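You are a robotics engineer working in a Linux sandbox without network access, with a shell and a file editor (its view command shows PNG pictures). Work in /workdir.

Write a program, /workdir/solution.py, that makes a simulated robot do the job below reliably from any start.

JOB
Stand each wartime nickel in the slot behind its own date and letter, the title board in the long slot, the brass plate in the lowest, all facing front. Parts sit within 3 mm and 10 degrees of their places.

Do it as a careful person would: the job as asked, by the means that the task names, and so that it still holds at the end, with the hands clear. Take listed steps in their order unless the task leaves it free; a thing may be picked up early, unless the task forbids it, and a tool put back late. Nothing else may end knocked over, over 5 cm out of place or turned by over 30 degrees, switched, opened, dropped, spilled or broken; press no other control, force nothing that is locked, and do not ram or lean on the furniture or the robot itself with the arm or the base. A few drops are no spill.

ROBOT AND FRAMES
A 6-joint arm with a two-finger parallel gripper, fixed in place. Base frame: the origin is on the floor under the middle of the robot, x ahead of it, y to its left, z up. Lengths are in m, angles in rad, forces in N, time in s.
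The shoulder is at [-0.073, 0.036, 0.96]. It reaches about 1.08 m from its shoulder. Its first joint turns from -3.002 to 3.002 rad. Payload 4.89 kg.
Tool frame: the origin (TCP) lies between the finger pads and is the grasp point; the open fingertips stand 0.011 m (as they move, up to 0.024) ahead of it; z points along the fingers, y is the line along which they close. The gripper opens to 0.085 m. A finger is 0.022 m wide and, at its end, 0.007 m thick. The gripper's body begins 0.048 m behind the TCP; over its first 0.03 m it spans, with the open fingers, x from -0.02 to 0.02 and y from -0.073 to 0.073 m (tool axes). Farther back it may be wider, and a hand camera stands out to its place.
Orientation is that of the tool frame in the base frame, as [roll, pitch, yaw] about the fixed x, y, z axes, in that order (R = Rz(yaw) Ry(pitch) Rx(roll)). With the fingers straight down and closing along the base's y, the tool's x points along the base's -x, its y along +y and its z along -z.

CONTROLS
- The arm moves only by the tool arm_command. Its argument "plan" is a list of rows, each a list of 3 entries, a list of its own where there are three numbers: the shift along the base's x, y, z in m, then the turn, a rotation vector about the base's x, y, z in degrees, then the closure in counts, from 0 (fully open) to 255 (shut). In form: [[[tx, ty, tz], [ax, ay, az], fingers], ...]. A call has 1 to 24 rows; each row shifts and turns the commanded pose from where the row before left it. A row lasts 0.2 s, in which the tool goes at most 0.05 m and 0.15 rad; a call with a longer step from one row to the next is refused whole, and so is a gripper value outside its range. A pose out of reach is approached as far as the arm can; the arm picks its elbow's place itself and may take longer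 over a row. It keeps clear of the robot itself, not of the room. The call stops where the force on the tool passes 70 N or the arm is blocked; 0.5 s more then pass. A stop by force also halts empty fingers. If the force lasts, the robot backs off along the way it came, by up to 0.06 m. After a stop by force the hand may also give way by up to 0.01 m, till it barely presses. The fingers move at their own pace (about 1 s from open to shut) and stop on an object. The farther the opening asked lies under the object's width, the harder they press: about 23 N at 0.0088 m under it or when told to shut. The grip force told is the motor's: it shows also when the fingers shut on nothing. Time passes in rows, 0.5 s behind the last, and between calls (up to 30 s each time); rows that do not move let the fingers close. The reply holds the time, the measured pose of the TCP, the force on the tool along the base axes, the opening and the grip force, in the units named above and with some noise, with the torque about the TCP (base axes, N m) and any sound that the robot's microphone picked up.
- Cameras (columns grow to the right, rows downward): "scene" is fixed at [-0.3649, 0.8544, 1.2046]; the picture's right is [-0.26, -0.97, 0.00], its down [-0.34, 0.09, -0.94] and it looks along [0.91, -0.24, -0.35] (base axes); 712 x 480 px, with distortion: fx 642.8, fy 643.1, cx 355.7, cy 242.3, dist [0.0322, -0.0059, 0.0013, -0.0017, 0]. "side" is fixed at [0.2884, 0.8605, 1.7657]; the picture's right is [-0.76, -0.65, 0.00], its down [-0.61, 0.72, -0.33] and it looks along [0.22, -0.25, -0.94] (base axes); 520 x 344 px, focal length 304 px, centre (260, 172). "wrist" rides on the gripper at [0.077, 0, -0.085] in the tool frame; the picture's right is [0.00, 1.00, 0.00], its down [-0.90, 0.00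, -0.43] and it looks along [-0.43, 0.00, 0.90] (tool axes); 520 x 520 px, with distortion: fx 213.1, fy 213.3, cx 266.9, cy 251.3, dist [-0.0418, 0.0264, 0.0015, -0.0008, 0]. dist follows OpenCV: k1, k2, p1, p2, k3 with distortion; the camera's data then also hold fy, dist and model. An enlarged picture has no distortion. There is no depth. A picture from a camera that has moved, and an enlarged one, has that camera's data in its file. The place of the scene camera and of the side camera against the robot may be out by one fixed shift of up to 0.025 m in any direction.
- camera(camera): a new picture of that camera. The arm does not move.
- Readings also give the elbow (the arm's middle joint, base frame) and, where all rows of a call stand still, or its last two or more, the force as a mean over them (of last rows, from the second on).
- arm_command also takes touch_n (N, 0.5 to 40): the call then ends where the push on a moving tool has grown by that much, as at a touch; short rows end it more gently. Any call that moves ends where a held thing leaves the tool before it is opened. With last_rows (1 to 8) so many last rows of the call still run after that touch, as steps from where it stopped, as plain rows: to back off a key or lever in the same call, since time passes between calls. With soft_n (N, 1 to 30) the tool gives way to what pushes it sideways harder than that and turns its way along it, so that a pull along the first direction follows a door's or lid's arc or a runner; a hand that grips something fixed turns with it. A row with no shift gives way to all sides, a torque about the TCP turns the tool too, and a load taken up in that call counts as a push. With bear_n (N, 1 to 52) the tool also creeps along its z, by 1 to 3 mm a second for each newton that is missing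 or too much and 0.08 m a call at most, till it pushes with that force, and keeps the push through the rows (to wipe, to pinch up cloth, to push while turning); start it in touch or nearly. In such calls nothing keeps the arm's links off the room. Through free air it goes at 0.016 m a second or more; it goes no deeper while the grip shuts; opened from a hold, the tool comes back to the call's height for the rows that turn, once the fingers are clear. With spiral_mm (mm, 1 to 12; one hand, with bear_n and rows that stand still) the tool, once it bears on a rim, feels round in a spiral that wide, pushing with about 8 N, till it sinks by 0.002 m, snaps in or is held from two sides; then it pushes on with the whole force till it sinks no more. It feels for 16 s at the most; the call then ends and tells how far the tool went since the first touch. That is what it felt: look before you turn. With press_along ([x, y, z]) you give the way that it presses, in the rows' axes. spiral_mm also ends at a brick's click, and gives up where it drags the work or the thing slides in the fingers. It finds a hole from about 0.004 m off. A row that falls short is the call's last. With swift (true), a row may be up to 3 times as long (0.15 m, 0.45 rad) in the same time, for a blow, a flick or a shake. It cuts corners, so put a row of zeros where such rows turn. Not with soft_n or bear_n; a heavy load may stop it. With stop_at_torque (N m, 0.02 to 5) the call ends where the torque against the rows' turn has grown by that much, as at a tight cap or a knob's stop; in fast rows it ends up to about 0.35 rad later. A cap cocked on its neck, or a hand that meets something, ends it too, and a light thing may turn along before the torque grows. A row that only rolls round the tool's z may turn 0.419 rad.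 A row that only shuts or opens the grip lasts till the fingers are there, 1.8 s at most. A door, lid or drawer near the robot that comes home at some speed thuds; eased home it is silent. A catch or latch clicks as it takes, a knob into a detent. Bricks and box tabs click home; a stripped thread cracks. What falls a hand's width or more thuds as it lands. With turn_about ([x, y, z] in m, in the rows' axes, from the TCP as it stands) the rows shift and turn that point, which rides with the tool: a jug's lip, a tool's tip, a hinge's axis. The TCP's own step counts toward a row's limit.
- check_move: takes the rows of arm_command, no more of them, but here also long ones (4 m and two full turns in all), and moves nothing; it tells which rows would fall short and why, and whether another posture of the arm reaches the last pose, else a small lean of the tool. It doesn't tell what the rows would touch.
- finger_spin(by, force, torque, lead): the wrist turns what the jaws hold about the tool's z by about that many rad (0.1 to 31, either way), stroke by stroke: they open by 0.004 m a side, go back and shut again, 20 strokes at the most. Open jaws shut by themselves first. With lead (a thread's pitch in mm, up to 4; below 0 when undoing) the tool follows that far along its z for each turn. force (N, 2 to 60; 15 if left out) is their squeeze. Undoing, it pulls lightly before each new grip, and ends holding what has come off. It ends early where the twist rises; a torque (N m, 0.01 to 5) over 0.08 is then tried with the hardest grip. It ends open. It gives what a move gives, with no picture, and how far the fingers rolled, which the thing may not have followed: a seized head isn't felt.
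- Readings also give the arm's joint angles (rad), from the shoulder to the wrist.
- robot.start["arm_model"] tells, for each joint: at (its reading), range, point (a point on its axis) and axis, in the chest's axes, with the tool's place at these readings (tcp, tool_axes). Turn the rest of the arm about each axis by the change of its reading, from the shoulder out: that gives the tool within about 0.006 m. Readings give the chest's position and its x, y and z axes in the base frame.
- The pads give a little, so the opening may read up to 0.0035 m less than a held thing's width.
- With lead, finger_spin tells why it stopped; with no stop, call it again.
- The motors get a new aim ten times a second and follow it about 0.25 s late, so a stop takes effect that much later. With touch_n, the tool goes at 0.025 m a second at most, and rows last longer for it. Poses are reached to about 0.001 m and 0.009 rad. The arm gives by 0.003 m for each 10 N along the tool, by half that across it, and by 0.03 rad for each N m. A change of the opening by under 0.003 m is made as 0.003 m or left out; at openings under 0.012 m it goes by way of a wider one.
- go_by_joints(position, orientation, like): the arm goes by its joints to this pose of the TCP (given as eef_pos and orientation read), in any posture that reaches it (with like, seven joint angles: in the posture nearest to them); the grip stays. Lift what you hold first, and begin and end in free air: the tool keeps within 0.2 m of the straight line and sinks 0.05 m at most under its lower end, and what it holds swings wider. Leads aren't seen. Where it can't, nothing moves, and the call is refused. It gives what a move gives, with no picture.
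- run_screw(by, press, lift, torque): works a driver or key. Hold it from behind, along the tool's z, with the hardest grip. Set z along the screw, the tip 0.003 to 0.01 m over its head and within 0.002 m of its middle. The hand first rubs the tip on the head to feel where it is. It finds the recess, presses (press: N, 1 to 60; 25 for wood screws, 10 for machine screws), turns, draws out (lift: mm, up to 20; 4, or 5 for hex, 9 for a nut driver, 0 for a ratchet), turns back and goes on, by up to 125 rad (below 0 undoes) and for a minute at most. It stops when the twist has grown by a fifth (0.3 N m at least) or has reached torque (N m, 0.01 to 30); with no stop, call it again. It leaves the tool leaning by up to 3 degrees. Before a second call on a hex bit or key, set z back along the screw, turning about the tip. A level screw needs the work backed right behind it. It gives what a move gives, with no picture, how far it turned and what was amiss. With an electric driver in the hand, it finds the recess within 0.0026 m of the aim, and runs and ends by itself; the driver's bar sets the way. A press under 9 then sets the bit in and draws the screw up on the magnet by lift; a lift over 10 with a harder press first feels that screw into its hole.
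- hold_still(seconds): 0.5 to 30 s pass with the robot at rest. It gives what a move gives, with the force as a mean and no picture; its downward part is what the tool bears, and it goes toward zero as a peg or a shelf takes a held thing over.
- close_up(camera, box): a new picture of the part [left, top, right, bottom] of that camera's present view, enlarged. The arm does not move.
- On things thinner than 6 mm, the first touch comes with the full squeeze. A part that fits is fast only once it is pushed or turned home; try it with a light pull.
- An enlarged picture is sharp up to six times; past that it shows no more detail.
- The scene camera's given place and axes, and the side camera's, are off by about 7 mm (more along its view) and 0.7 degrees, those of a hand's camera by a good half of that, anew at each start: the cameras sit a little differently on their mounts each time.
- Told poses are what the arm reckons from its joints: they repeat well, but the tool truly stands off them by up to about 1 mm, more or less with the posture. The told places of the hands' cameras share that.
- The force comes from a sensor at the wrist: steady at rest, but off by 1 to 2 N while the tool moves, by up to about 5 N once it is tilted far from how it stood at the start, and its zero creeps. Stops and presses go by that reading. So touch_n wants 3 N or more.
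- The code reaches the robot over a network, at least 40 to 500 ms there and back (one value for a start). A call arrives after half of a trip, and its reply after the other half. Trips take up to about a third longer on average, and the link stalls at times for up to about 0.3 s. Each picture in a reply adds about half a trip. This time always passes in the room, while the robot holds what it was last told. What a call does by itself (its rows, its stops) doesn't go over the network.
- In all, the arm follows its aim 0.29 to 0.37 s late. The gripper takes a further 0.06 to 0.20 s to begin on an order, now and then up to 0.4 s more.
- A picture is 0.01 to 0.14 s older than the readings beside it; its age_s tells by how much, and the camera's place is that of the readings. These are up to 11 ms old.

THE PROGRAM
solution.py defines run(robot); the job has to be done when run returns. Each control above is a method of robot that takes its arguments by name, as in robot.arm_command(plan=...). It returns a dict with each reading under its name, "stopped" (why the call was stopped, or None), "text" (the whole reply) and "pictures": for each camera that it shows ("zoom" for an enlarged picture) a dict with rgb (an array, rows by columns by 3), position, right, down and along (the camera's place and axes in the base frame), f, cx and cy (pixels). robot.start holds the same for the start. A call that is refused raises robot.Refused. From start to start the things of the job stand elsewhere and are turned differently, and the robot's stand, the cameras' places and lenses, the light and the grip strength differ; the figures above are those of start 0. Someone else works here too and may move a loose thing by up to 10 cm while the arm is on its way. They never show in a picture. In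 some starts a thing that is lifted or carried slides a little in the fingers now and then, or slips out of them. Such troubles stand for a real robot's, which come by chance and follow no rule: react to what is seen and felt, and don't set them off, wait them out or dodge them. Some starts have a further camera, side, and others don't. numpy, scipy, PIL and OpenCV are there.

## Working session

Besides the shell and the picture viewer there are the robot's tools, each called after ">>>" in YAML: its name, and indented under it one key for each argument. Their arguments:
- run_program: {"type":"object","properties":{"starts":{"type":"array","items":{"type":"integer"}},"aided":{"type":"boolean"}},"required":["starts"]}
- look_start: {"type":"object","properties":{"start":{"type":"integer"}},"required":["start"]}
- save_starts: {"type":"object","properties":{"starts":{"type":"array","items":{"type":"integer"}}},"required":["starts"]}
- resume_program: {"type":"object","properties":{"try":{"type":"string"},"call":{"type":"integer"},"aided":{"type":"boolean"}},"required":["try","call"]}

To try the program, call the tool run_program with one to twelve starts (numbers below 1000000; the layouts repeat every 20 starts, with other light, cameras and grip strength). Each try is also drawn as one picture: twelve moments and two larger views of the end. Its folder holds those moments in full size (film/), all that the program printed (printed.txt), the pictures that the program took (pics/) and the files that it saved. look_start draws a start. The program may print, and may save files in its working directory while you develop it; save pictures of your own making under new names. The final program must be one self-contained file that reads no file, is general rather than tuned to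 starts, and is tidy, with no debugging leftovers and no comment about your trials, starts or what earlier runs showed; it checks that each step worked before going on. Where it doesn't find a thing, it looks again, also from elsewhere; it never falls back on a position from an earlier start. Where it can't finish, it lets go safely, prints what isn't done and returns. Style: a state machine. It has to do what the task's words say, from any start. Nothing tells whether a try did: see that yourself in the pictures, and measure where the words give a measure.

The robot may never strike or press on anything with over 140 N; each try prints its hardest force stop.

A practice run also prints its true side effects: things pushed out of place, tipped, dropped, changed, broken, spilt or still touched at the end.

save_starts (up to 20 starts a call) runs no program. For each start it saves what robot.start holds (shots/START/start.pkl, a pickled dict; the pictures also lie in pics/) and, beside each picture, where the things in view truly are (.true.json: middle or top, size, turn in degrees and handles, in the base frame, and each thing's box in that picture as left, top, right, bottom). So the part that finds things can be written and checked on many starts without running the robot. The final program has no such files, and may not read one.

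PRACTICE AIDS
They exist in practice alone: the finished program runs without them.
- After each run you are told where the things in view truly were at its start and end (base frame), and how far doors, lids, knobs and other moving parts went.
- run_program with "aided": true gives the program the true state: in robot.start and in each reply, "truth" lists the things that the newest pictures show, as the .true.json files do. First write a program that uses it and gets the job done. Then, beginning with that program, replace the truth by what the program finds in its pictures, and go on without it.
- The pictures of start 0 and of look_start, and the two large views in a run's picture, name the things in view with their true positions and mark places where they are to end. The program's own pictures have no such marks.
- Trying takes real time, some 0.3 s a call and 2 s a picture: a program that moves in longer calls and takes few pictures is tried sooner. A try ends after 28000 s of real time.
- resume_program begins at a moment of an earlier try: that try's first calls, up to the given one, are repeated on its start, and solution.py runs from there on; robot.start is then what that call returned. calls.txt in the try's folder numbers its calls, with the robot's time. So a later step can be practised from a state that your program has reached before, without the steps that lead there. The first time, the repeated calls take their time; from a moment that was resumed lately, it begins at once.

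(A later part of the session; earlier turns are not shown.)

```bash
cd /workdir && wc -l src/*.py && cat build.py && cat src/a_model.py
```

```text
  182 src/a_model.py
  232 src/b_vision.py
  198 src/b_vision2.py
  204 src/c_arm.py
   59 src/d_plan.py
  346 src/e_job.py
   58 src/zz_dev.py
 1279 total
import sys,glob,textwrap
dev=len(sys.argv)>1
src=''.join(open(f).read() for f in sorted(glob.glob('/workdir/src/*.py')) if dev or 'zz_' not in f)
src=src.replace('@SHEET@','\n'.join(textwrap.wrap(open('/workdir/dev/sheet.txt').read(),100)))
if len(sys.argv)>2: src+='\n'+open(sys.argv[2]).read()
open('/workdir/solution.py','w').write(src)
"""Stands the wartime nickels, the title board and the brass plate in the stepped stand.

The hand camera finds every thing by its lettering. It is first calibrated on the stand's
labels; each part is then sighted, gripped, carried, lowered by touch and checked.
Poses are 4x4 matrices, lengths are in metres. A part's and the stand's x runs along the
lettering, y to the back and z up.
"""
import base64
import itertools
import math

import cv2
import numpy as np
from scipy.optimize import least_squares, linear_sum_assignment
from scipy.spatial.transform import Rotation

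MM = 0.001
DEG = math.pi / 180
UP = np.array([0.0, 0.0, 1.0])


# ---------------------------------------------------------------- poses

def pose(position=(0, 0, 0), rotation=np.eye(3)):
    result = np.eye(4)
    result[:3, :3] = rotation
    result[:3, 3] = position
    return result


def turn(vector):
    return pose(rotation=cv2.Rodrigues(np.array(vector, float))[0])


def upright(position, yaw):
    return pose(position) @ turn(UP * yaw)


def inverse(frame):
    return pose(-frame[:3, 3] @ frame[:3, :3], frame[:3, :3].T)


def shifted(frame, shift):
    return pose(shift) @ frame


def carry(frame, points):
    return np.asarray(points) @ frame[:3, :3].T + frame[:3, 3]


def nudged(frame, change):
    """The frame shifted by change[:3] and turned by change[3:], both in its own axes."""
    return frame @ pose(change[:3]) @ turn(change[3:6])


def turn_between(first, second):
    return Rotation.from_matrix(second[:3, :3] @ first[:3, :3].T).as_rotvec()


def angle_between(first, second):
    return float(np.linalg.norm(turn_between(first, second)))


def distance(first, second):
    return float(np.linalg.norm(first[:3, 3] - second[:3, 3]))


def bearing(vector):
    return math.atan2(vector[1], vector[0])


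def heading(angle):
    return np.array([math.cos(angle), math.sin(angle), 0.0])


def corners(size):
    return np.array(list(itertools.product((-0.5, 0.5), repeat=3))) * size


# ---------------------------------------------------------------- the things

# One-bit picture of the lettering at 0.2 mm a pixel: the pieces of the dates and the plate's
# words in the top row, the title board's words below.
LETTERING = """
@SHEET@
"""
SHEET = cv2.imdecode(np.frombuffer(base64.b64decode(LETTERING), np.uint8), 0) / np.float32(255)
SHEET_PITCH = 0.2 * MM
DATES = ["1942 P", "1942 S", "1943 P", "1943 D", "1943 S", "1944 P", "1944 D", "1944 S",
         "1945 P", "1945 D", "1945 S"]
FACE = pose(rotation=[[1, 0, 0], [0, 0, -1], [0, 1, 0]])


class Print:
    """Lettering on a thing: its picture, its place there and the tone in which it is bright."""

    def __init__(self, ink, width, place, tone):
        self.ink, self.place, self.tone = ink, place, tone
        self.size = np.array([width, width * ink.shape[0] / ink.shape[1]])

    def picture(self, pitch, blur=0.7):
        cols, rows = np.round(self.size / pitch).astype(int)
        step = pitch * self.ink.shape[1] / self.size[0]
        soft = cv2.GaussianBlur(self.ink, (0, 0), blur * step)
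        across, down = np.array(self.ink.shape[::-1]) - 1 - step * np.array([cols - 1, rows - 1])
        grid = np.array([[step, 0, across / 2], [0, step, down / 2]])
        return cv2.warpAffine(soft, grid, (cols, rows), borderMode=cv2.BORDER_REPLICATE,
                              flags=cv2.INTER_LINEAR | cv2.WARP_INVERSE_MAP)


def date_ink(date):
    """The date set from its pieces. Dates are printed to one width, so a wide D shrinks them."""
    digit, letter = 105 + 40 * "2345".index(date[3]), 265 + 50 * "PDS".index(date[5])
    ink = np.zeros((60, 210), np.float32)
    ink[5:55, 5:110] = SHEET[:50, :105]
    ink[5:55, 110:150] = SHEET[:50, digit:digit + 40]
    ink[5:55, 160:210] = SHEET[:50, letter:letter + 50]
    scale = 0.9846 if date[5] == "D" else 1.0
    return cv2.warpAffine(ink, np.array([[scale, 0, 6.5 * (1 - scale)],
                                         [0, scale, 29.5 * (1 - scale)]]), (210, 60))


DATE_INK = {date: date_ink(date) for date in DATES}
DATE_INK[None] = np.mean(list(DATE_INK.values()), axis=0)


class Kind:
    """A sort of part: its size, how deep its slot is and how high its rest on the tray."""

    def __init__(self, size, slot_depth, rest_height, overlap, offsets, lean):
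        self.size = np.array(size) * MM
        self.slot_depth, self.rest_height = slot_depth * MM, rest_height * MM
        self.overlap, self.offsets, self.lean = overlap * MM, np.array(offsets) * MM, lean * DEG

    def face_print(self, ink, width, x, z, tone):
        place = pose([x * MM, -self.size[1] / 2, z * MM]) @ FACE
        return Print(ink, width * MM, place, tone)


HOLDER = Kind((50, 6, 50), 9, 9, 26, (0, -10, 10), 3.0)
TITLE = Kind((160, 6, 85), 19, 20, 28, (0, -25, 25), 2.0)
PLATE = Kind((70, 4, 28), 8, 9, 13, (0, -15, 15), 4.0)
TRAY_HEIGHT = 8 * MM


def holder_prints(date):
    return [HOLDER.face_print(DATE_INK[date], 43.2, 0, 16.5, "white")]


TITLE_PRINTS = [TITLE.face_print(SHEET[52:115, 0:355], 71, -32.5, 27.8, "gold"),
                TITLE.face_print(SHEET[52:115, 355:680], 65, 35.5, 27.8, "gold"),
                TITLE.face_print(SHEET[137:197, 160:520], 72, 0, 11.1, "gold")]
PLATE_PRINTS = [PLATE.face_print(SHEET[:50, 415:715], 60, 0, 3.5, "dark")]

STAND_SIZE = np.array([260, 200, 70]) * MM
STEPS = [(-100 * MM, 14 * MM), (-72 * MM, 30 * MM), (-24 * MM, 50 * MM), (24 * MM, 70 * MM)]
LABELS = np.array([[63 * (k - (count - 1) / 2), -60.75 + 48 * row, 30.3 + 20 * row]
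                   for row, count in enumerate((4, 4, 3)) for k in range(count)]) * MM
LABEL_SIZE = np.array([46, 15]) * MM
LABEL_TO_SLOT = np.array([0, 15, -0.3]) * MM
LONG_SLOT = np.array([0, 86.1, 70]) * MM
LOWEST_SLOT = np.array([0, -87.7, 14]) * MM


def label_print(index, date):
    return Print(DATE_INK[date], 42 * MM, pose(LABELS[index]), "dark")


class Part:
    """A thing to be stood: where it was last seen and the mouth of its slot in the stand."""

    def __init__(self, name, kind, prints, mouth=None):
        self.name, self.kind, self.prints, self.mouth = name, kind, prints, mouth
        self.pose = None
        self.shade = None
        self.placed = False
        self.attempts = 0

    def seat(self, stand):
        return stand @ pose(self.mouth + UP * (self.kind.size[2] / 2 - self.kind.slot_depth))
```

```bash
cd /workdir && cat src/b_vision.py
```

```text
# ---------------------------------------------------------------- seeing

TONES = {"white": lambda rgb: rgb.min(axis=2),
         "gold": lambda rgb: rgb[..., 0],
         "dark": lambda rgb: 255 - (rgb[..., 0] + rgb[..., 1]) / 2,
         "paper": lambda rgb: rgb[..., 1]}


class View:
    """An enlarged picture of the hand camera, whose told place is corrected by mount."""

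    def __init__(self, picture, mount):
        self.rgb = picture["rgb"].astype(np.float32)
        axes = np.column_stack([picture["right"], picture["down"], picture["along"]])
        self.told = pose(picture["position"], Rotation.from_matrix(axes).as_matrix())
        self.lens = np.array([[picture["f"], 0, picture["cx"] - 0.5],
                              [0, picture["f"], picture["cy"] - 0.5], [0, 0, 1]])
        self.tones = {}
        self.set_mount(mount)

    def set_mount(self, mount):
        self.camera = nudged(self.told, mount)
        self.eye = self.camera[:3, 3]
        self.matrix = self.lens @ inverse(self.camera)[:3]

    def project(self, points):
        image = np.asarray(points) @ self.matrix[:, :3].T + self.matrix[:, 3]
        return image[..., :2] / np.maximum(image[..., 2:], 1e-6)

    def shows(self, points):
        pixels = self.project(points)
        return ((pixels > 1) & (pixels < np.array(self.rgb.shape[1::-1]) - 2)).all(axis=-1)

    def on_level(self, point, height):
        """Where the line of sight through the point crosses that height."""
        ray = point - self.eye
        return self.eye + ray * (height - self.eye[2]) / ray[2]

    def ground(self, height):
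        """The picture's corners on the level plane at that height."""
        rows, cols = self.rgb.shape[:2]
        pixels = np.array([[0, 0, 1], [cols, 0, 1], [cols, rows, 1], [0, rows, 1]])
        rays = pixels @ np.linalg.inv(self.matrix[:, :3]).T
        rays /= np.linalg.norm(rays, axis=1, keepdims=True)
        return self.eye + rays * (height - self.eye[2]) / np.minimum(rays[:, 2:], -0.45)

    def facing(self, plane):
        ray = self.eye - plane[:3, 3]
        return float(ray @ plane[:3, 2] / np.linalg.norm(ray))

    def pitch_at(self, point):
        return float((point - self.eye) @ self.camera[:3, 2] / self.lens[0, 0])

    def flatten(self, plane, shape, pitch, tone):
        """The plane as seen square on, and the map from those pixels to the plane's x, y, 1."""
        if tone not in self.tones:
            self.tones[tone] = np.ascontiguousarray(TONES[tone](self.rgb))
        grid = np.array([[pitch, 0, -pitch * (shape[1] - 1) / 2],
                         [0, -pitch, pitch * (shape[0] - 1) / 2], [0, 0, 1]])
        flat = cv2.warpPerspective(self.tones[tone], self.matrix @ plane[:, [0, 1, 3]] @ grid,
                                   (int(shape[1]), int(shape[0])),
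                                   flags=cv2.INTER_LINEAR | cv2.WARP_INVERSE_MAP,
                                   borderMode=cv2.BORDER_REPLICATE)
        return flat, grid


def on_plane(plane, grid, pixels):
    pixels = np.asarray(pixels, float)
    return carry(plane, (pixels @ grid[:, :2].T + grid[:, 2]) * [1, 1, 0])


def likeness(flat, pattern):
    """Correlation with the pattern at each shift; patches without contrast score nothing."""
    shape = pattern.shape
    centred = pattern - pattern.mean()
    product = cv2.matchTemplate(flat, centred / np.linalg.norm(centred), cv2.TM_CCORR)
    inner = np.s_[:product.shape[0], :product.shape[1]]
    mean = cv2.boxFilter(flat, -1, shape[::-1], anchor=(0, 0))[inner]
    square = cv2.sqrBoxFilter(flat, -1, shape[::-1], anchor=(0, 0))[inner]
    return product / np.sqrt((np.maximum(square - mean ** 2, 0) + 4) * pattern.size)


def peaks(scores, least, count):
    tops = (scores >= cv2.dilate(scores, np.ones((7, 15), np.uint8))) & (scores > least)
    rows, cols = np.nonzero(tops)
    best = np.argsort(-scores[rows, cols])[:count]
    return [(float(scores[rows[k], cols[k]]), np.array([cols[k], rows[k]])) for k in best]


class Sighting:
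    """Points of a thing, in its own frame, and the pixels at which a view shows them."""

    def __init__(self, view, points, pixels, score):
        self.view, self.points, self.pixels, self.score = view, points, pixels, score

    def misfit(self, frame):
        return (self.view.project(carry(frame, self.points)) - self.pixels).ravel()


def sight(view, frame, lettering, reach):
    """Finds the lettering within reach of where a thing at that frame would show it."""
    plane = frame @ lettering.place
    facing = view.facing(plane)
    if facing < 0.2 or not view.shows(plane[:3, 3]):
        return None
    native = view.pitch_at(plane[:3, 3])
    pitch = max(0.3 * MM, 0.8 * native)
    pattern = lettering.picture(pitch, max(0.7, 0.6 * native / math.sqrt(facing) / pitch))
    margin = int(reach / pitch) + 3
    flat, grid = view.flatten(plane, np.array(pattern.shape) + 2 * margin, pitch, lettering.tone)
    _, score, _, shift = cv2.minMaxLoc(likeness(flat, pattern))
    if score < 0.4:
        return None
    warp = np.array([[1, 0, shift[0]], [0, 1, shift[1]]], np.float32)
    try:
        score, warp = cv2.findTransformECC(
            pattern, flat, warp, cv2.MOTION_AFFINE,
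            (cv2.TERM_CRITERIA_COUNT | cv2.TERM_CRITERIA_EPS, 30, 1e-4), None, 3)
    except cv2.error:
        return None
    spots = corners([0.6, 0.6, 0])[::2, :2] * pattern.shape[::-1]
    spots += (np.array(pattern.shape[::-1]) - 1) / 2
    found = on_plane(plane, grid, spots @ warp[:, :2].T + warp[:, 2])
    ends = np.array([[0, 0], [1, 0], [1, 1], [0, 1]]) * pattern.shape[::-1]
    whole = view.shows(on_plane(plane, grid, ends @ warp[:, :2].T + warp[:, 2])).all()
    if score < 0.72 or not whole or np.abs(warp[:, :2] - np.eye(2)).max() > 0.45:
        return None
    return Sighting(view, on_plane(lettering.place, grid, spots + margin),
                    view.project(found), score)


def solve(sightings, prior, spread):
    """The frame that fits the sightings, within about spread (own axes) of the prior."""
    def misfit(change):
        frame = nudged(prior, change * spread)
        return np.concatenate([s.misfit(frame) / 0.3 for s in sightings] + [change])
    change = least_squares(misfit, np.zeros(6), loss="soft_l1", f_scale=2.0, max_nfev=40).x
    return nudged(prior, change * spread)


def track(view, frame, prints, spread, reach, least=1):
    """Refines a thing's frame on its prints. Gives the frame and the sightings, or None."""
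    prior, sightings = frame, []
    for window in (reach, min(reach, 4 * MM), 1.5 * MM):
        sightings = [s for s in (sight(view, frame, p, window) for p in prints) if s]
        if len(sightings) < least:
            return None
        frame = solve(sightings, prior, spread)
    sightings = [s for s in sightings if np.abs(s.misfit(frame)).max() < 2.5]
    return (frame, sightings) if len(sightings) >= least else None


def date_scores(view, plane, width, tone):
    """How well the last digit and the letter of the date on that plane agree with each date."""
    pitch, scores = 0.4 * MM, []
    blur = max(0.7, 0.7 * view.pitch_at(plane[:3, 3]) / pitch)
    for date in DATES:
        pattern = Print(DATE_INK[date], width, plane, tone).picture(pitch, blur)
        flat, _ = view.flatten(plane, np.array(pattern.shape) + 4, pitch, tone)
        cuts = np.round(np.array([0.52, 0.74, 1.0]) * pattern.shape[1]).astype(int)
        scores.append(np.mean([likeness(flat[:, a:b + 4], pattern[:, a:b]).max()
                               for a, b in zip(cuts, cuts[1:])]))
    return np.array(scores)


def stand_guesses(view, level):
    """Frames of a stand on a table at that level whose labels fall on bright oblongs."""
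    pitch = 2 * MM
    pattern = np.zeros((12, 27), np.float32)
    pattern[2:10, 2:25] = 1
    pattern[4:8, 4:23] = 0.6
    pattern = cv2.GaussianBlur(pattern, (0, 0), 0.7)
    middle = (np.array(pattern.shape[::-1]) - 1) / 2
    height = level + LABELS[:, 2].mean()
    ground = view.ground(height)
    guesses = []
    for yaw in np.arange(0, 180, 6) * DEG:
        local = carry(inverse(upright([0, 0, height], yaw)), ground)
        plane = upright([0, 0, height], yaw) @ pose((local.min(0) + local.max(0)) / 2)
        flat, grid = view.flatten(plane, np.ptp(local, axis=0)[1::-1] / pitch + 30, pitch, "paper")
        scores = likeness(flat, pattern)
        near = np.pad(cv2.dilate(scores, np.ones((5, 5), np.uint8)), 1)
        to_plane = np.linalg.inv(view.matrix @ plane[:, [0, 1, 3]] @ grid)
        for (_, pixel), flip in itertools.product(peaks(scores, 0.55, 8), (0, math.pi)):
            point = on_plane(plane, grid, pixel + middle)
            spread = carry(upright([0, 0, 0], yaw + flip), LABELS)
            origins = np.array([view.on_level(point, level + z) for z in LABELS[:, 2]]) - spread
            image = view.project(origins[:, None] + spread) @ to_plane[:, :2].T + to_plane[:, 2]
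            cells = np.round(image[..., :2] / image[..., 2:] - middle).astype(int) + 1
            cells = np.clip(cells, 0, np.array(near.shape[::-1]) - 1)
            support = np.maximum(near[cells[..., 1], cells[..., 0]] - 0.3, 0).sum(axis=1)
            guesses.append((support.max(), upright(origins[support.argmax()], yaw + flip)))
    guesses.sort(key=lambda guess: -guess[0])
    return [frame for support, frame in guesses[:6] if support > 1.2]


def standing_guesses(view, lettering, height):
    """Frames of upright parts, their middle at that height, that would show this lettering."""
    pitch = 0.9 * MM
    pattern = lettering.picture(pitch, 0.9)
    middle = (np.array(pattern.shape[::-1]) - 1) / 2
    level = height + lettering.place[2, 3]
    ground = view.ground(level)
    guesses = []
    for yaw in np.arange(0, 360, 10) * DEG:
        axes = upright([view.eye[0], view.eye[1], level], yaw)
        local = carry(inverse(axes), ground)
        depth = max(local[:, 1].min(), 0.3 * (view.eye[2] - level))
        while depth < local[:, 1].max():
            span = min(np.ptp(local[:, 0]), 2.4 * depth)
            centre = np.clip((local[:, 0].min() + local[:, 0].max()) / 2, -span / 4, span / 4)
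            plane = axes @ pose([centre, depth, 0]) @ FACE
            slack = 0.04 * (view.eye[2] - level) + 4 * MM
            shape = np.array(pattern.shape) + [2 * slack / pitch, span / pitch]
            flat, grid = view.flatten(plane, shape, pitch, lettering.tone)
            for score, pixel in peaks(likeness(flat, pattern), 0.55, 4):
                point = view.on_level(on_plane(plane, grid, pixel + middle), level)
                if view.shows(point):
                    frame = upright(point, yaw) @ pose(-lettering.place[:3, 3])
                    guesses.append((score, frame))
            depth *= 1.08
    return best_apart(guesses)


def best_apart(guesses, count=12):
    kept = []
    for _, frame in sorted(guesses, key=lambda guess: -guess[0]):
        if len(kept) < count and all(distance(frame, other) > 20 * MM for other in kept):
            kept.append(frame)
    return kept
```

```bash
cd /workdir && cat src/b_vision2.py src/c_arm.py
```

```text
# ---------------------------------------------------------------- seeing a part that has fallen

COIN_RADIUS = 10.6 * MM
COIN_HEIGHT = -2 * MM


def shades(rgb):
    """Redness, yellowness and brightness of each pixel, all as logarithms."""
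    logs = np.log(cv2.GaussianBlur(rgb, (0, 0), 0.8) + 4)
    return np.dstack([logs[..., 0] - logs[..., 1], logs[..., 1] - logs[..., 2], logs.mean(axis=2)])


def shade_of(view, frame, kind):
    """The shade of a part's front."""
    plane = frame @ pose([0, -kind.size[1] / 2, kind.size[2] / 5]) @ FACE
    spots = np.mgrid[-0.4:0.4:9j, -0.25:0.25:5j, 0:1].reshape(3, -1).T * kind.size[[0, 2, 1]]
    return np.median(sample(shades(view.rgb), view.project(carry(plane, spots))[None])[0], axis=0)


def sample(image, pixels):
    return cv2.remap(image, np.ascontiguousarray(pixels, np.float32), None, cv2.INTER_LINEAR)


class Wireframe:
    """Short strokes along a part's edges and coin rims, each with the two faces that meet there."""

    def __init__(self, kind):
        strokes = []
        for a, b, c in ((0, 1, 2), (2, 1, 0)):
            for first, second, step in itertools.product((-1, 1), (-1, 1), np.arange(-3.5, 4) / 8):
                along, side, face = np.eye(3)[a], first * np.eye(3)[c], second * np.eye(3)[b]
                middle = (along * step + (side + face) / 2) * kind.size
                strokes.append((middle, along, face, side, kind.size[a] / 8))
        for sign, angle in itertools.product((-1, 1), np.arange(12) * 30 * DEG):
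            if kind is HOLDER:
                face, spoke = sign * np.eye(3)[1], np.array([math.cos(angle), 0, math.sin(angle)])
                middle = face * kind.size / 2 + UP * COIN_HEIGHT + COIN_RADIUS * spoke
                strokes.append((middle, np.cross(face, spoke), face, 0 * face, 10 * MM))
        middles, alongs, self.faces, self.sides, self.weights = map(np.array, zip(*strokes))
        self.middles, self.on_coin = middles, ~self.sides.any(axis=1)
        self.points = np.vstack([middles, middles + alongs * MM]).astype(np.float32)
        inner = np.mgrid[-0.4:0.4:6j, 0:1, -0.4:0.4:4j].reshape(3, -1).T * kind.size
        self.inner = inner.astype(np.float32)

    def strengths(self, eyes):
        """How much each stroke counts, for eyes given in the part's frame."""
        face = eyes @ self.faces.T - (self.middles * self.faces).sum(axis=1)
        side = eyes @ self.sides.T - (self.middles * self.sides).sum(axis=1)
        edge = np.array([0, 1, 0.3])[(face > 0).astype(int) + (side > 0)]
        coin = np.clip(2.5 * face / np.linalg.norm(eyes, axis=1, keepdims=True), 0, 1)
        return np.where(self.on_coin, coin, edge) * self.weights


class Evidence:
    """What one view shows of a part: edges, its colour and coins. Known things are left out."""

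    def __init__(self, view, part, known):
        self.view = view
        self.free = np.ones(view.rgb.shape[:2], np.float32)
        for frame, size in known:
            outline = view.project(carry(frame, corners(size + 2 * MM)))
            if np.abs(outline).max() < 5000:
                cv2.fillConvexPoly(self.free, cv2.convexHull(outline.astype(np.int32)), 0)
        self.shades = shades(view.rgb)
        across, down = (cv2.Sobel(self.shades * np.float32([2, 2, 1]), -1, *order, scale=1 / 8)
                        for order in ((1, 0), (0, 1)))
        xx, yy, xy = ((a * b).sum(axis=2) for a, b in ((across, across), (down, down), (across, down)))
        size = np.sqrt(xx + yy) + 1e-6
        slant = np.dstack([yy - xx, -2 * xy]) * (self.free / (size * (size + 0.035)))[..., None]
        self.edges = [cv2.GaussianBlur(slant, (0, 0), blur) * gain
                      for blur, gain in ((5, 3), (2.5, 1.7), (0.6, 1))]
        self.colour = None
        if part.kind is not HOLDER:
            red, yellow, light = np.moveaxis(self.shades - part.shade.astype(np.float32), 2, 0)
            if part.kind is TITLE:
                match = np.minimum((0.17 - red - yellow) / 0.1, (1.0 - light) / 0.3)
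            else:
                match = np.minimum((yellow - red + 0.22) / 0.1, (light + 0.7) / 0.3)
            self.colour = cv2.GaussianBlur(np.clip(match, -1, 1) * self.free, (0, 0), 4)

    def coins(self):
        """Frames of holders that would show the coins in this view, each in both its slants."""
        grey = np.clip((self.shades[..., 2] - 2) * 70, 0, 255).astype(np.uint8)
        found = []
        for region in cv2.MSER_create(3, 60, 6000, 0.5).detectRegions(grey)[0]:
            hull = cv2.convexHull(region)
            spread = np.cov(region.T) + np.eye(2) / 12
            area = 4 * math.pi * math.sqrt(max(np.linalg.det(spread), 0))
            if (len(hull) < 8 or len(region) < 0.985 * area
                    or self.free[region[:, 1], region[:, 0]].mean() < 0.7):
                continue
            rays = np.c_[region, np.ones(len(region))] @ np.linalg.inv(self.view.matrix[:, :3]).T
            rays /= np.linalg.norm(rays, axis=1, keepdims=True)
            (_, minor, major), axes = np.linalg.eigh(np.cov(rays.T))
            ray, ratio = rays.mean(axis=0), math.sqrt(minor / major)
            centre = self.view.eye + ray * COIN_RADIUS / (2 * math.sqrt(major))
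            if ratio > 0.18 and all(np.linalg.norm(centre - c) > 8 * MM for c, _ in found):
                found += [(centre, ratio * ray + sign * math.sqrt(1 - ratio ** 2) * axes[:, 1])
                          for sign in (-1, 1)]
        return [facing_frame(centre + normal * HOLDER.size[1] / 2, normal) for centre, normal in found]

    def pixels(self, frames, points):
        matrices = (self.view.matrix @ frames).astype(np.float32)
        image = points @ matrices[:, :, :3].transpose(0, 2, 1) + matrices[:, None, :, 3]
        return image[..., :2] / np.maximum(image[..., 2:], 1e-3)

    def agreement(self, frames, wireframe, level):
        """For each frame, how well the part there explains the view, and how much of it shows."""
        middles, ends = np.split(self.pixels(frames, wireframe.points), 2, axis=1)
        across, down = np.moveaxis(ends - middles, 2, 0)
        slant = sample(self.edges[level], middles)
        along = ((slant[..., 0] * (across ** 2 - down ** 2) + slant[..., 1] * 2 * across * down)
                 / (across ** 2 + down ** 2 + 0.05))
        eyes = np.einsum("nij,ni->nj", frames[:, :3, :3], self.view.eye - frames[:, :3, 3])
        strengths = wireframe.strengths(eyes)
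        score = (np.maximum(along, -0.1) * strengths).sum(axis=1)
        if self.colour is not None:
            inside = sample(self.colour, self.pixels(frames, wireframe.inner)).mean(axis=1)
            around = sample(self.colour, self.pixels(frames, 1.6 * wireframe.inner[[0, 1, 2, 3, 4, 7, 8, 11, 12, 15, 16, 19, 20, 21, 22, 23]]))
            open_to_view = np.abs(eyes[:, 1]) / np.linalg.norm(eyes, axis=1) + 0.15
            score += ((inside - np.maximum(around, 0).mean(axis=1)) * open_to_view
                      * strengths.sum(axis=1) * (1.0, 0.5, 0.2)[level])
        return score, strengths.sum(axis=1)


def facing_frame(position, back):
    """A frame at the position whose y runs along back."""
    across = np.cross(back, UP + [0.01, 0.02, 0])
    across /= np.linalg.norm(across)
    return pose(position, np.column_stack([across, back / np.linalg.norm(back),
                                           np.cross(across, back) / np.linalg.norm(back)]))


def outline_guesses(evidence, kind, near):
    """Many rough frames for the part, from the coins or from the patches of its colour."""
    if kind is HOLDER:
        coins = [frame for seen in evidence for frame in seen.coins()
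                 if -0.035 < frame[2, 3] - near[2] < 0.12]
        return [[frame @ turn([0, spin * DEG, 0]) @ pose(-UP * COIN_HEIGHT)
                 for spin in range(0, 360, 10)] for frame in coins]
    cells = near + np.mgrid[-0.16:0.16:65j, -0.16:0.16:65j, -0.02:0.1:25j].reshape(3, 65, -1).T
    votes = sum(sample(cv2.GaussianBlur(np.maximum(seen.colour, 0), (0, 0), kind.size[2] * 400),
                       seen.view.project(cells)) ** 0.5 for seen in evidence).ravel()
    best = np.argsort(-votes)[:3000:10]
    centres = best_apart([(votes[k], pose(cells.reshape(-1, 3)[k])) for k in best], 3)
    backs = [math.sin(slope) * heading(yaw) + math.cos(slope) * UP
             for slope in np.arange(1, 92, 15) * DEG
             for yaw in np.linspace(0, math.tau, 1 + int(24 * math.sin(slope)), endpoint=False)]
    spins = np.array([turn([0, spin * DEG, 0]) for spin in range(0, 180, 12)])
    return [list(facing_frame(centre[:3, 3], back) @ spins) for centre in centres for back in backs]


def fit_outline(evidence, kind, groups):
    """The frame whose outline best agrees with the views, and its score; from groups of guesses."""
    wireframe, chance = Wireframe(kind), np.random.default_rng(0)

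    def scores(frames, level):
        sums = sum(np.array(seen.agreement(frames.reshape(-1, 4, 4), wireframe, level))
                   for seen in evidence)
        return (sums[0] / sums[1]).reshape(frames.shape[:-2])

    def changed(frames, changes):
        steps = np.tile(np.eye(4), (*changes.shape[:-1], 1, 1))
        steps[..., :3, 3] = changes[..., :3]
        steps[..., :3, :3] = Rotation.from_rotvec(
            changes[..., 3:].reshape(-1, 3)).as_matrix().reshape(*changes.shape[:-1], 3, 3)
        return frames @ steps

    frames = np.array([group[k] for group in groups
                       for k in np.argsort(-scores(np.array(group), 0))[:3]])
    size = np.r_[[1, 1, 1], 2.5 / kind.size[[2, 0, 0]]] * (2 if kind is TITLE else 1)
    for level, count, spread in ((0, 24, 4 * MM), (1, 12, 2 * MM), (2, 4, 1 * MM), (2, 4, 0.4 * MM)):
        frames = frames[np.argsort(-scores(frames, level))[:count]]
        if spread == 1 * MM and kind is HOLDER:
            frames = np.vstack([frames @ turn([0, spin * DEG, 0]) for spin in (0, 90, 180, 270)])
        for shrink in np.geomspace(1, 0.35, 7):
            changes = chance.normal(size=(len(frames), 40, 6)) * size * spread * shrink
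            order = np.argsort(-scores(changed(frames[:, None], changes), level), axis=1)
            frames = changed(frames, np.take_along_axis(changes, order[:, :4, None], 1).mean(axis=1))
    final = scores(frames, 2)
    return frames[final.argmax()], float(final.max())


def orient(views, part, frame, before):
    """Tells front from back and top from bottom, by the lettering or else by the turn before."""
    spins = (0, 90, 180, 270) if part.kind is HOLDER else (0, 180)
    same = [frame @ turn([0, spin * DEG, 0]) @ turn(UP * flip * DEG)
            for spin in spins for flip in (0, 180)]
    seen = [[s for view in views for p in part.prints for s in [sight(view, option, p, 3 * MM)] if s]
            for option in same]
    best = int(np.argmax([sum(s.score for s in sightings) for sightings in seen]))
    if seen[best]:
        return solve(seen[best], same[best], np.r_[[0.3 * MM] * 3, [0.5 * DEG] * 3]), seen[best]
    hidden = [option for option in (same[:2] if part.kind is HOLDER else same)]
    return min(hidden, key=lambda option: 3 * max(view.facing(option @ FACE) for view in views)
               + angle_between(option, before)), []

# ---------------------------------------------------------------- the arm

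FULL_OPENING = 85.3 * MM
ROLL_LIMIT = 2.98
DOWNWARD = pose(rotation=np.diag([1.0, -1.0, -1.0]))
CAMERA = pose([0.077, 0, -0.085], [[0, -0.9036, -0.4283], [1, 0, 0], [0, -0.4283, 0.9036]])


def tool_pose(position, yaw, tilt=(0, 0, 0)):
    """Fingers down with the camera toward yaw, then tipped by the rotation vector tilt."""
    return pose(position) @ turn(tilt) @ turn(UP * yaw) @ DOWNWARD


def yaw_and_tilt(tool):
    axis = np.cross(-UP, tool[:3, 2])
    sine = np.linalg.norm(axis)
    tilt = axis / max(sine, 1e-9) * math.atan2(sine, -tool[2, 2])
    return bearing(turn(-tilt)[:3, :3] @ tool[:3, 0]), tilt


def fingertip(opening):
    """How far the fingertips stand ahead of the TCP at that opening."""
    return math.sqrt(0.0575 ** 2 - (opening / 2 - 0.0057) ** 2) - 0.033


def hand_points(opening):
    """Points on the outside of the hand, in the tool frame."""
    tip, half = fingertip(opening), opening / 2
    elbow = (0.062 + 0.08 * opening, -0.065 - 0.25 * opening)
    outline = [(half + 0.0065, tip, 0.011), (half + 0.0125, tip - 0.007, 0.011),
               (half + 0.0125, tip - 0.039, 0.011), (half + 0.028, tip - 0.044, 0.014),
               (half + 0.0325, tip - 0.051, 0.014), (*elbow, 0.014)]
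    inside = [(half, tip, 0.011), (half, tip - 0.0375, 0.011)]
    links = [(half + 0.012, tip - 0.044, 0.02), (0.02, -0.08, 0.02), (0.02, -0.1, 0.0375)]
    points = []
    for line in (outline, inside, links):
        for start, end in zip(np.array(line), np.array(line[1:])):
            for y, z, x in np.linspace(start, end, 2 + int(np.linalg.norm(end - start) / 0.007)):
                points += [(a * x, b * y, z) for a in (-1, 0, 1) for b in (-1, 1)]
    palm = corners([0.04, 0.03, 0]) + [0, 0, -0.048]
    camera = corners([0.032, 0.026, 0.032]) + [0.082, 0, -0.098]
    casing = corners([0.024, 0.036, 0.04]) + [-0.042, 0, -0.1]
    return np.vstack([points, palm, camera, casing])


def clearance(points, boxes):
    """The least distance from the points to the boxes (frame, size); below zero inside one."""
    least = 1.0
    for frame, size in boxes:
        beyond = np.abs((points - frame[:3, 3]) @ frame[:3, :3]) - np.asarray(size) / 2
        outside = np.linalg.norm(np.maximum(beyond, 0), axis=1)
        least = min(least, float((outside + np.minimum(beyond.max(axis=1), 0)).min()))
    return least


class Arm:
    """Moves the tool in rows and keeps track of the commanded and the measured pose."""

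    def __init__(self, robot):
        self.robot = robot
        model = robot.start["arm_model"]
        points, axes = np.array(model["point"]), np.array(model["axis"])
        self.base = np.array(robot.start["chest position"]) + points[0]
        self.length = sum(np.linalg.norm(np.cross(b - a, axes[1]))
                          for a, b in ((points[1], points[3]), (points[3], points[4])))
        self.offset = (points[6] - points[0]) @ axes[1]
        self.wrist = abs((points[6] - points[5]) @ axes[5])
        self.hand = (model["tcp"] - points[5]) @ axes[6]
        self.closure = 0
        self.read(robot.start)
        self.aim = self.tool

    def read(self, reply):
        self.tool = pose(reply["eef_pos"],
                         Rotation.from_euler("xyz", reply["orientation"]).as_matrix())
        self.opening = reply["grip_width"]
        self.squeeze = reply["finger_force"]
        self.stopped = reply.get("stopped")

    def posture(self, tool):
        """The reach to spare, the first joint's angle and the last joint's at a tool pose."""
        x, y, z = tool[:3, 3] - self.hand * tool[:3, 2] - self.base
        swing = math.atan2(y, x) - math.asin(min(1.0, self.offset / math.hypot(x, y)))
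        cos, sin = math.cos(swing), math.sin(swing)
        along, drop = tool[0, 2] * cos + tool[1, 2] * sin, -tool[2, 2]
        norm = math.hypot(along, drop)
        link = np.array([drop * cos, drop * sin, along]) / norm
        spare = self.length - math.hypot(x * cos + y * sin - self.wrist * drop / norm,
                                         z - self.wrist * along / norm)
        return spare, swing, math.atan2(link @ tool[:3, 1], -link @ tool[:3, 0])

    def spare(self, tool):
        """The reach to spare at a tool pose; below zero where the arm cannot take it."""
        spare, _, roll = self.posture(tool)
        return spare if abs(roll) < ROLL_LIMIT and spare < 0.5 else -1.0

    def outward(self, point):
        return heading(bearing(point - self.base))

    def drawn_in(self, tool, spare=6 * MM):
        """The pose, moved toward the robot as far as it takes to reach it."""
        for _ in range(20):
            lack = spare - self.posture(tool)[0]
            if lack < 0.1 * MM:
                break
            tool = shifted(tool, -lack * self.outward(tool[:3, 3]))
        return tool

    def path(self, start, goal, step):
        """Poses from start to goal, turning the way round that the wrist allows."""
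        (yaw, tilt), (goal_yaw, goal_tilt) = yaw_and_tilt(start), yaw_and_tilt(goal)
        (spare, swing, roll), (goal_spare, goal_swing, goal_roll) = map(self.posture, (start, goal))
        sweep = goal_yaw - yaw
        sweep += math.tau * round((goal_swing - swing - goal_roll + roll - sweep) / math.tau)
        count = math.ceil(max(distance(start, goal) / step, 1,
                              (abs(sweep) + np.linalg.norm(goal_tilt - tilt)) / 0.135))
        return [self.drawn_in(tool_pose(start[:3, 3] + (goal - start)[:3, 3] * share,
                                        yaw + sweep * share, tilt + (goal_tilt - tilt) * share),
                              min(spare, goal_spare, 6 * MM))
                for share in np.arange(1, count + 1) / count]

    def set_opening(self, opening):
        self.closure = int(np.clip(round(255 * (1 - opening / FULL_OPENING)), 0, 255))

    def move(self, *goals, step=0.04, rest=2, touch=None):
        """Goes through the goals and rests for some rows. Tells whether nothing stopped it."""
        poses = [self.aim]
        for goal in goals:
            poses += self.path(poses[-1], goal, step)
        poses += [poses[-1]] * rest
        options = {"touch_n": touch} if touch else {}
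        for first in range(0, len(poses) - 1, 24):
            stretch = poses[first:first + 25]
            rows = [[(b - a)[:3, 3].tolist(), np.degrees(turn_between(a, b)).tolist(), self.closure]
                    for a, b in zip(stretch, stretch[1:])]
            self.read(self.robot.arm_command(plan=rows, **options))
            self.aim = stretch[-1]
            if self.stopped:
                self.aim = self.tool
                return False
        if distance(self.aim, self.tool) > 4 * MM or angle_between(self.aim, self.tool) > 2 * DEG:
            self.aim = self.tool
        return True

    def press(self, force, rows):
        """Presses straight down with that force, giving way to the sides."""
        still = [[[0, 0, 0], [0, 0, 0], self.closure]] * rows
        self.read(self.robot.arm_command(plan=still, bear_n=force, soft_n=1, press_along=[0, 0, -1]))
        self.aim = self.tool

    def grip(self, opening):
        self.set_opening(opening)
        return self.move(rest=3)

    def settle(self, goal, point):
        """Trims the commanded pose until this point of the tool stands where the goal puts it."""
        for _ in range(4):
            error = carry(goal, point) - carry(self.tool, point)
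            if np.linalg.norm(error[:2]) < 0.35 * MM and abs(error[2]) < 0.8 * MM:
                break
            if not self.move(shifted(self.aim, 0.85 * error), rest=1):
                break


class Eye:
    """The hand camera: where to hold it, and its pictures."""

    def __init__(self, arm):
        self.arm = arm
        self.mount = np.zeros(6)
        picture = arm.robot.start["pictures"]["wrist"]
        self.focal, self.centre = picture["f"], np.array([picture["cx"], picture["cy"]])
        self.width = picture["rgb"].shape[0]

    def pixels(self, tool, points):
        local = carry(inverse(nudged(tool @ CAMERA, self.mount)), points)
        return self.centre + self.focal * local[:, :2] / np.maximum(local[:, 2:], 1 * MM)

    def look(self, points):
        """A picture enlarged around the points."""
        pixels = np.clip(self.pixels(self.arm.tool, points), 0, self.width)
        side = np.clip(1.06 * np.ptp(pixels, axis=0).max() + 6, self.width / 6, self.width)
        low = np.clip((pixels.min(0) + pixels.max(0) - side) / 2, 0, self.width - side)
        box = [int(value) for value in (*low, *(low + side))]
        reply = self.arm.robot.close_up(camera="wrist", box=box)
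        return View(reply["pictures"]["zoom"], self.mount)

    def vantage(self, place, points, like):
        """A tool pose near like in its turn, the camera near place and the points in clear view."""
        tilt = np.cross(self.arm.outward(place), UP)
        turns = [like] + [tool_pose(place, yaw * DEG, tilt * lean * DEG)
                          for yaw in range(0, 360, 20) for lean in (0, 15, 30)]
        best, least = None, math.inf
        for tool in turns:
            wanted = pose(place - tool[:3, :3] @ CAMERA[:3, 3], tool[:3, :3])
            tool = self.arm.drawn_in(wanted, 10 * MM)
            pixels = self.pixels(tool, points)
            hidden = np.maximum(np.maximum([20, 20] - pixels, pixels - [500, 268]), 0).max()
            cost = hidden / 10 + distance(tool, wanted) / 0.02 + angle_between(tool, like)
            if self.arm.spare(tool) > 0 and cost < least:
                best, least = tool, cost
        return best
```

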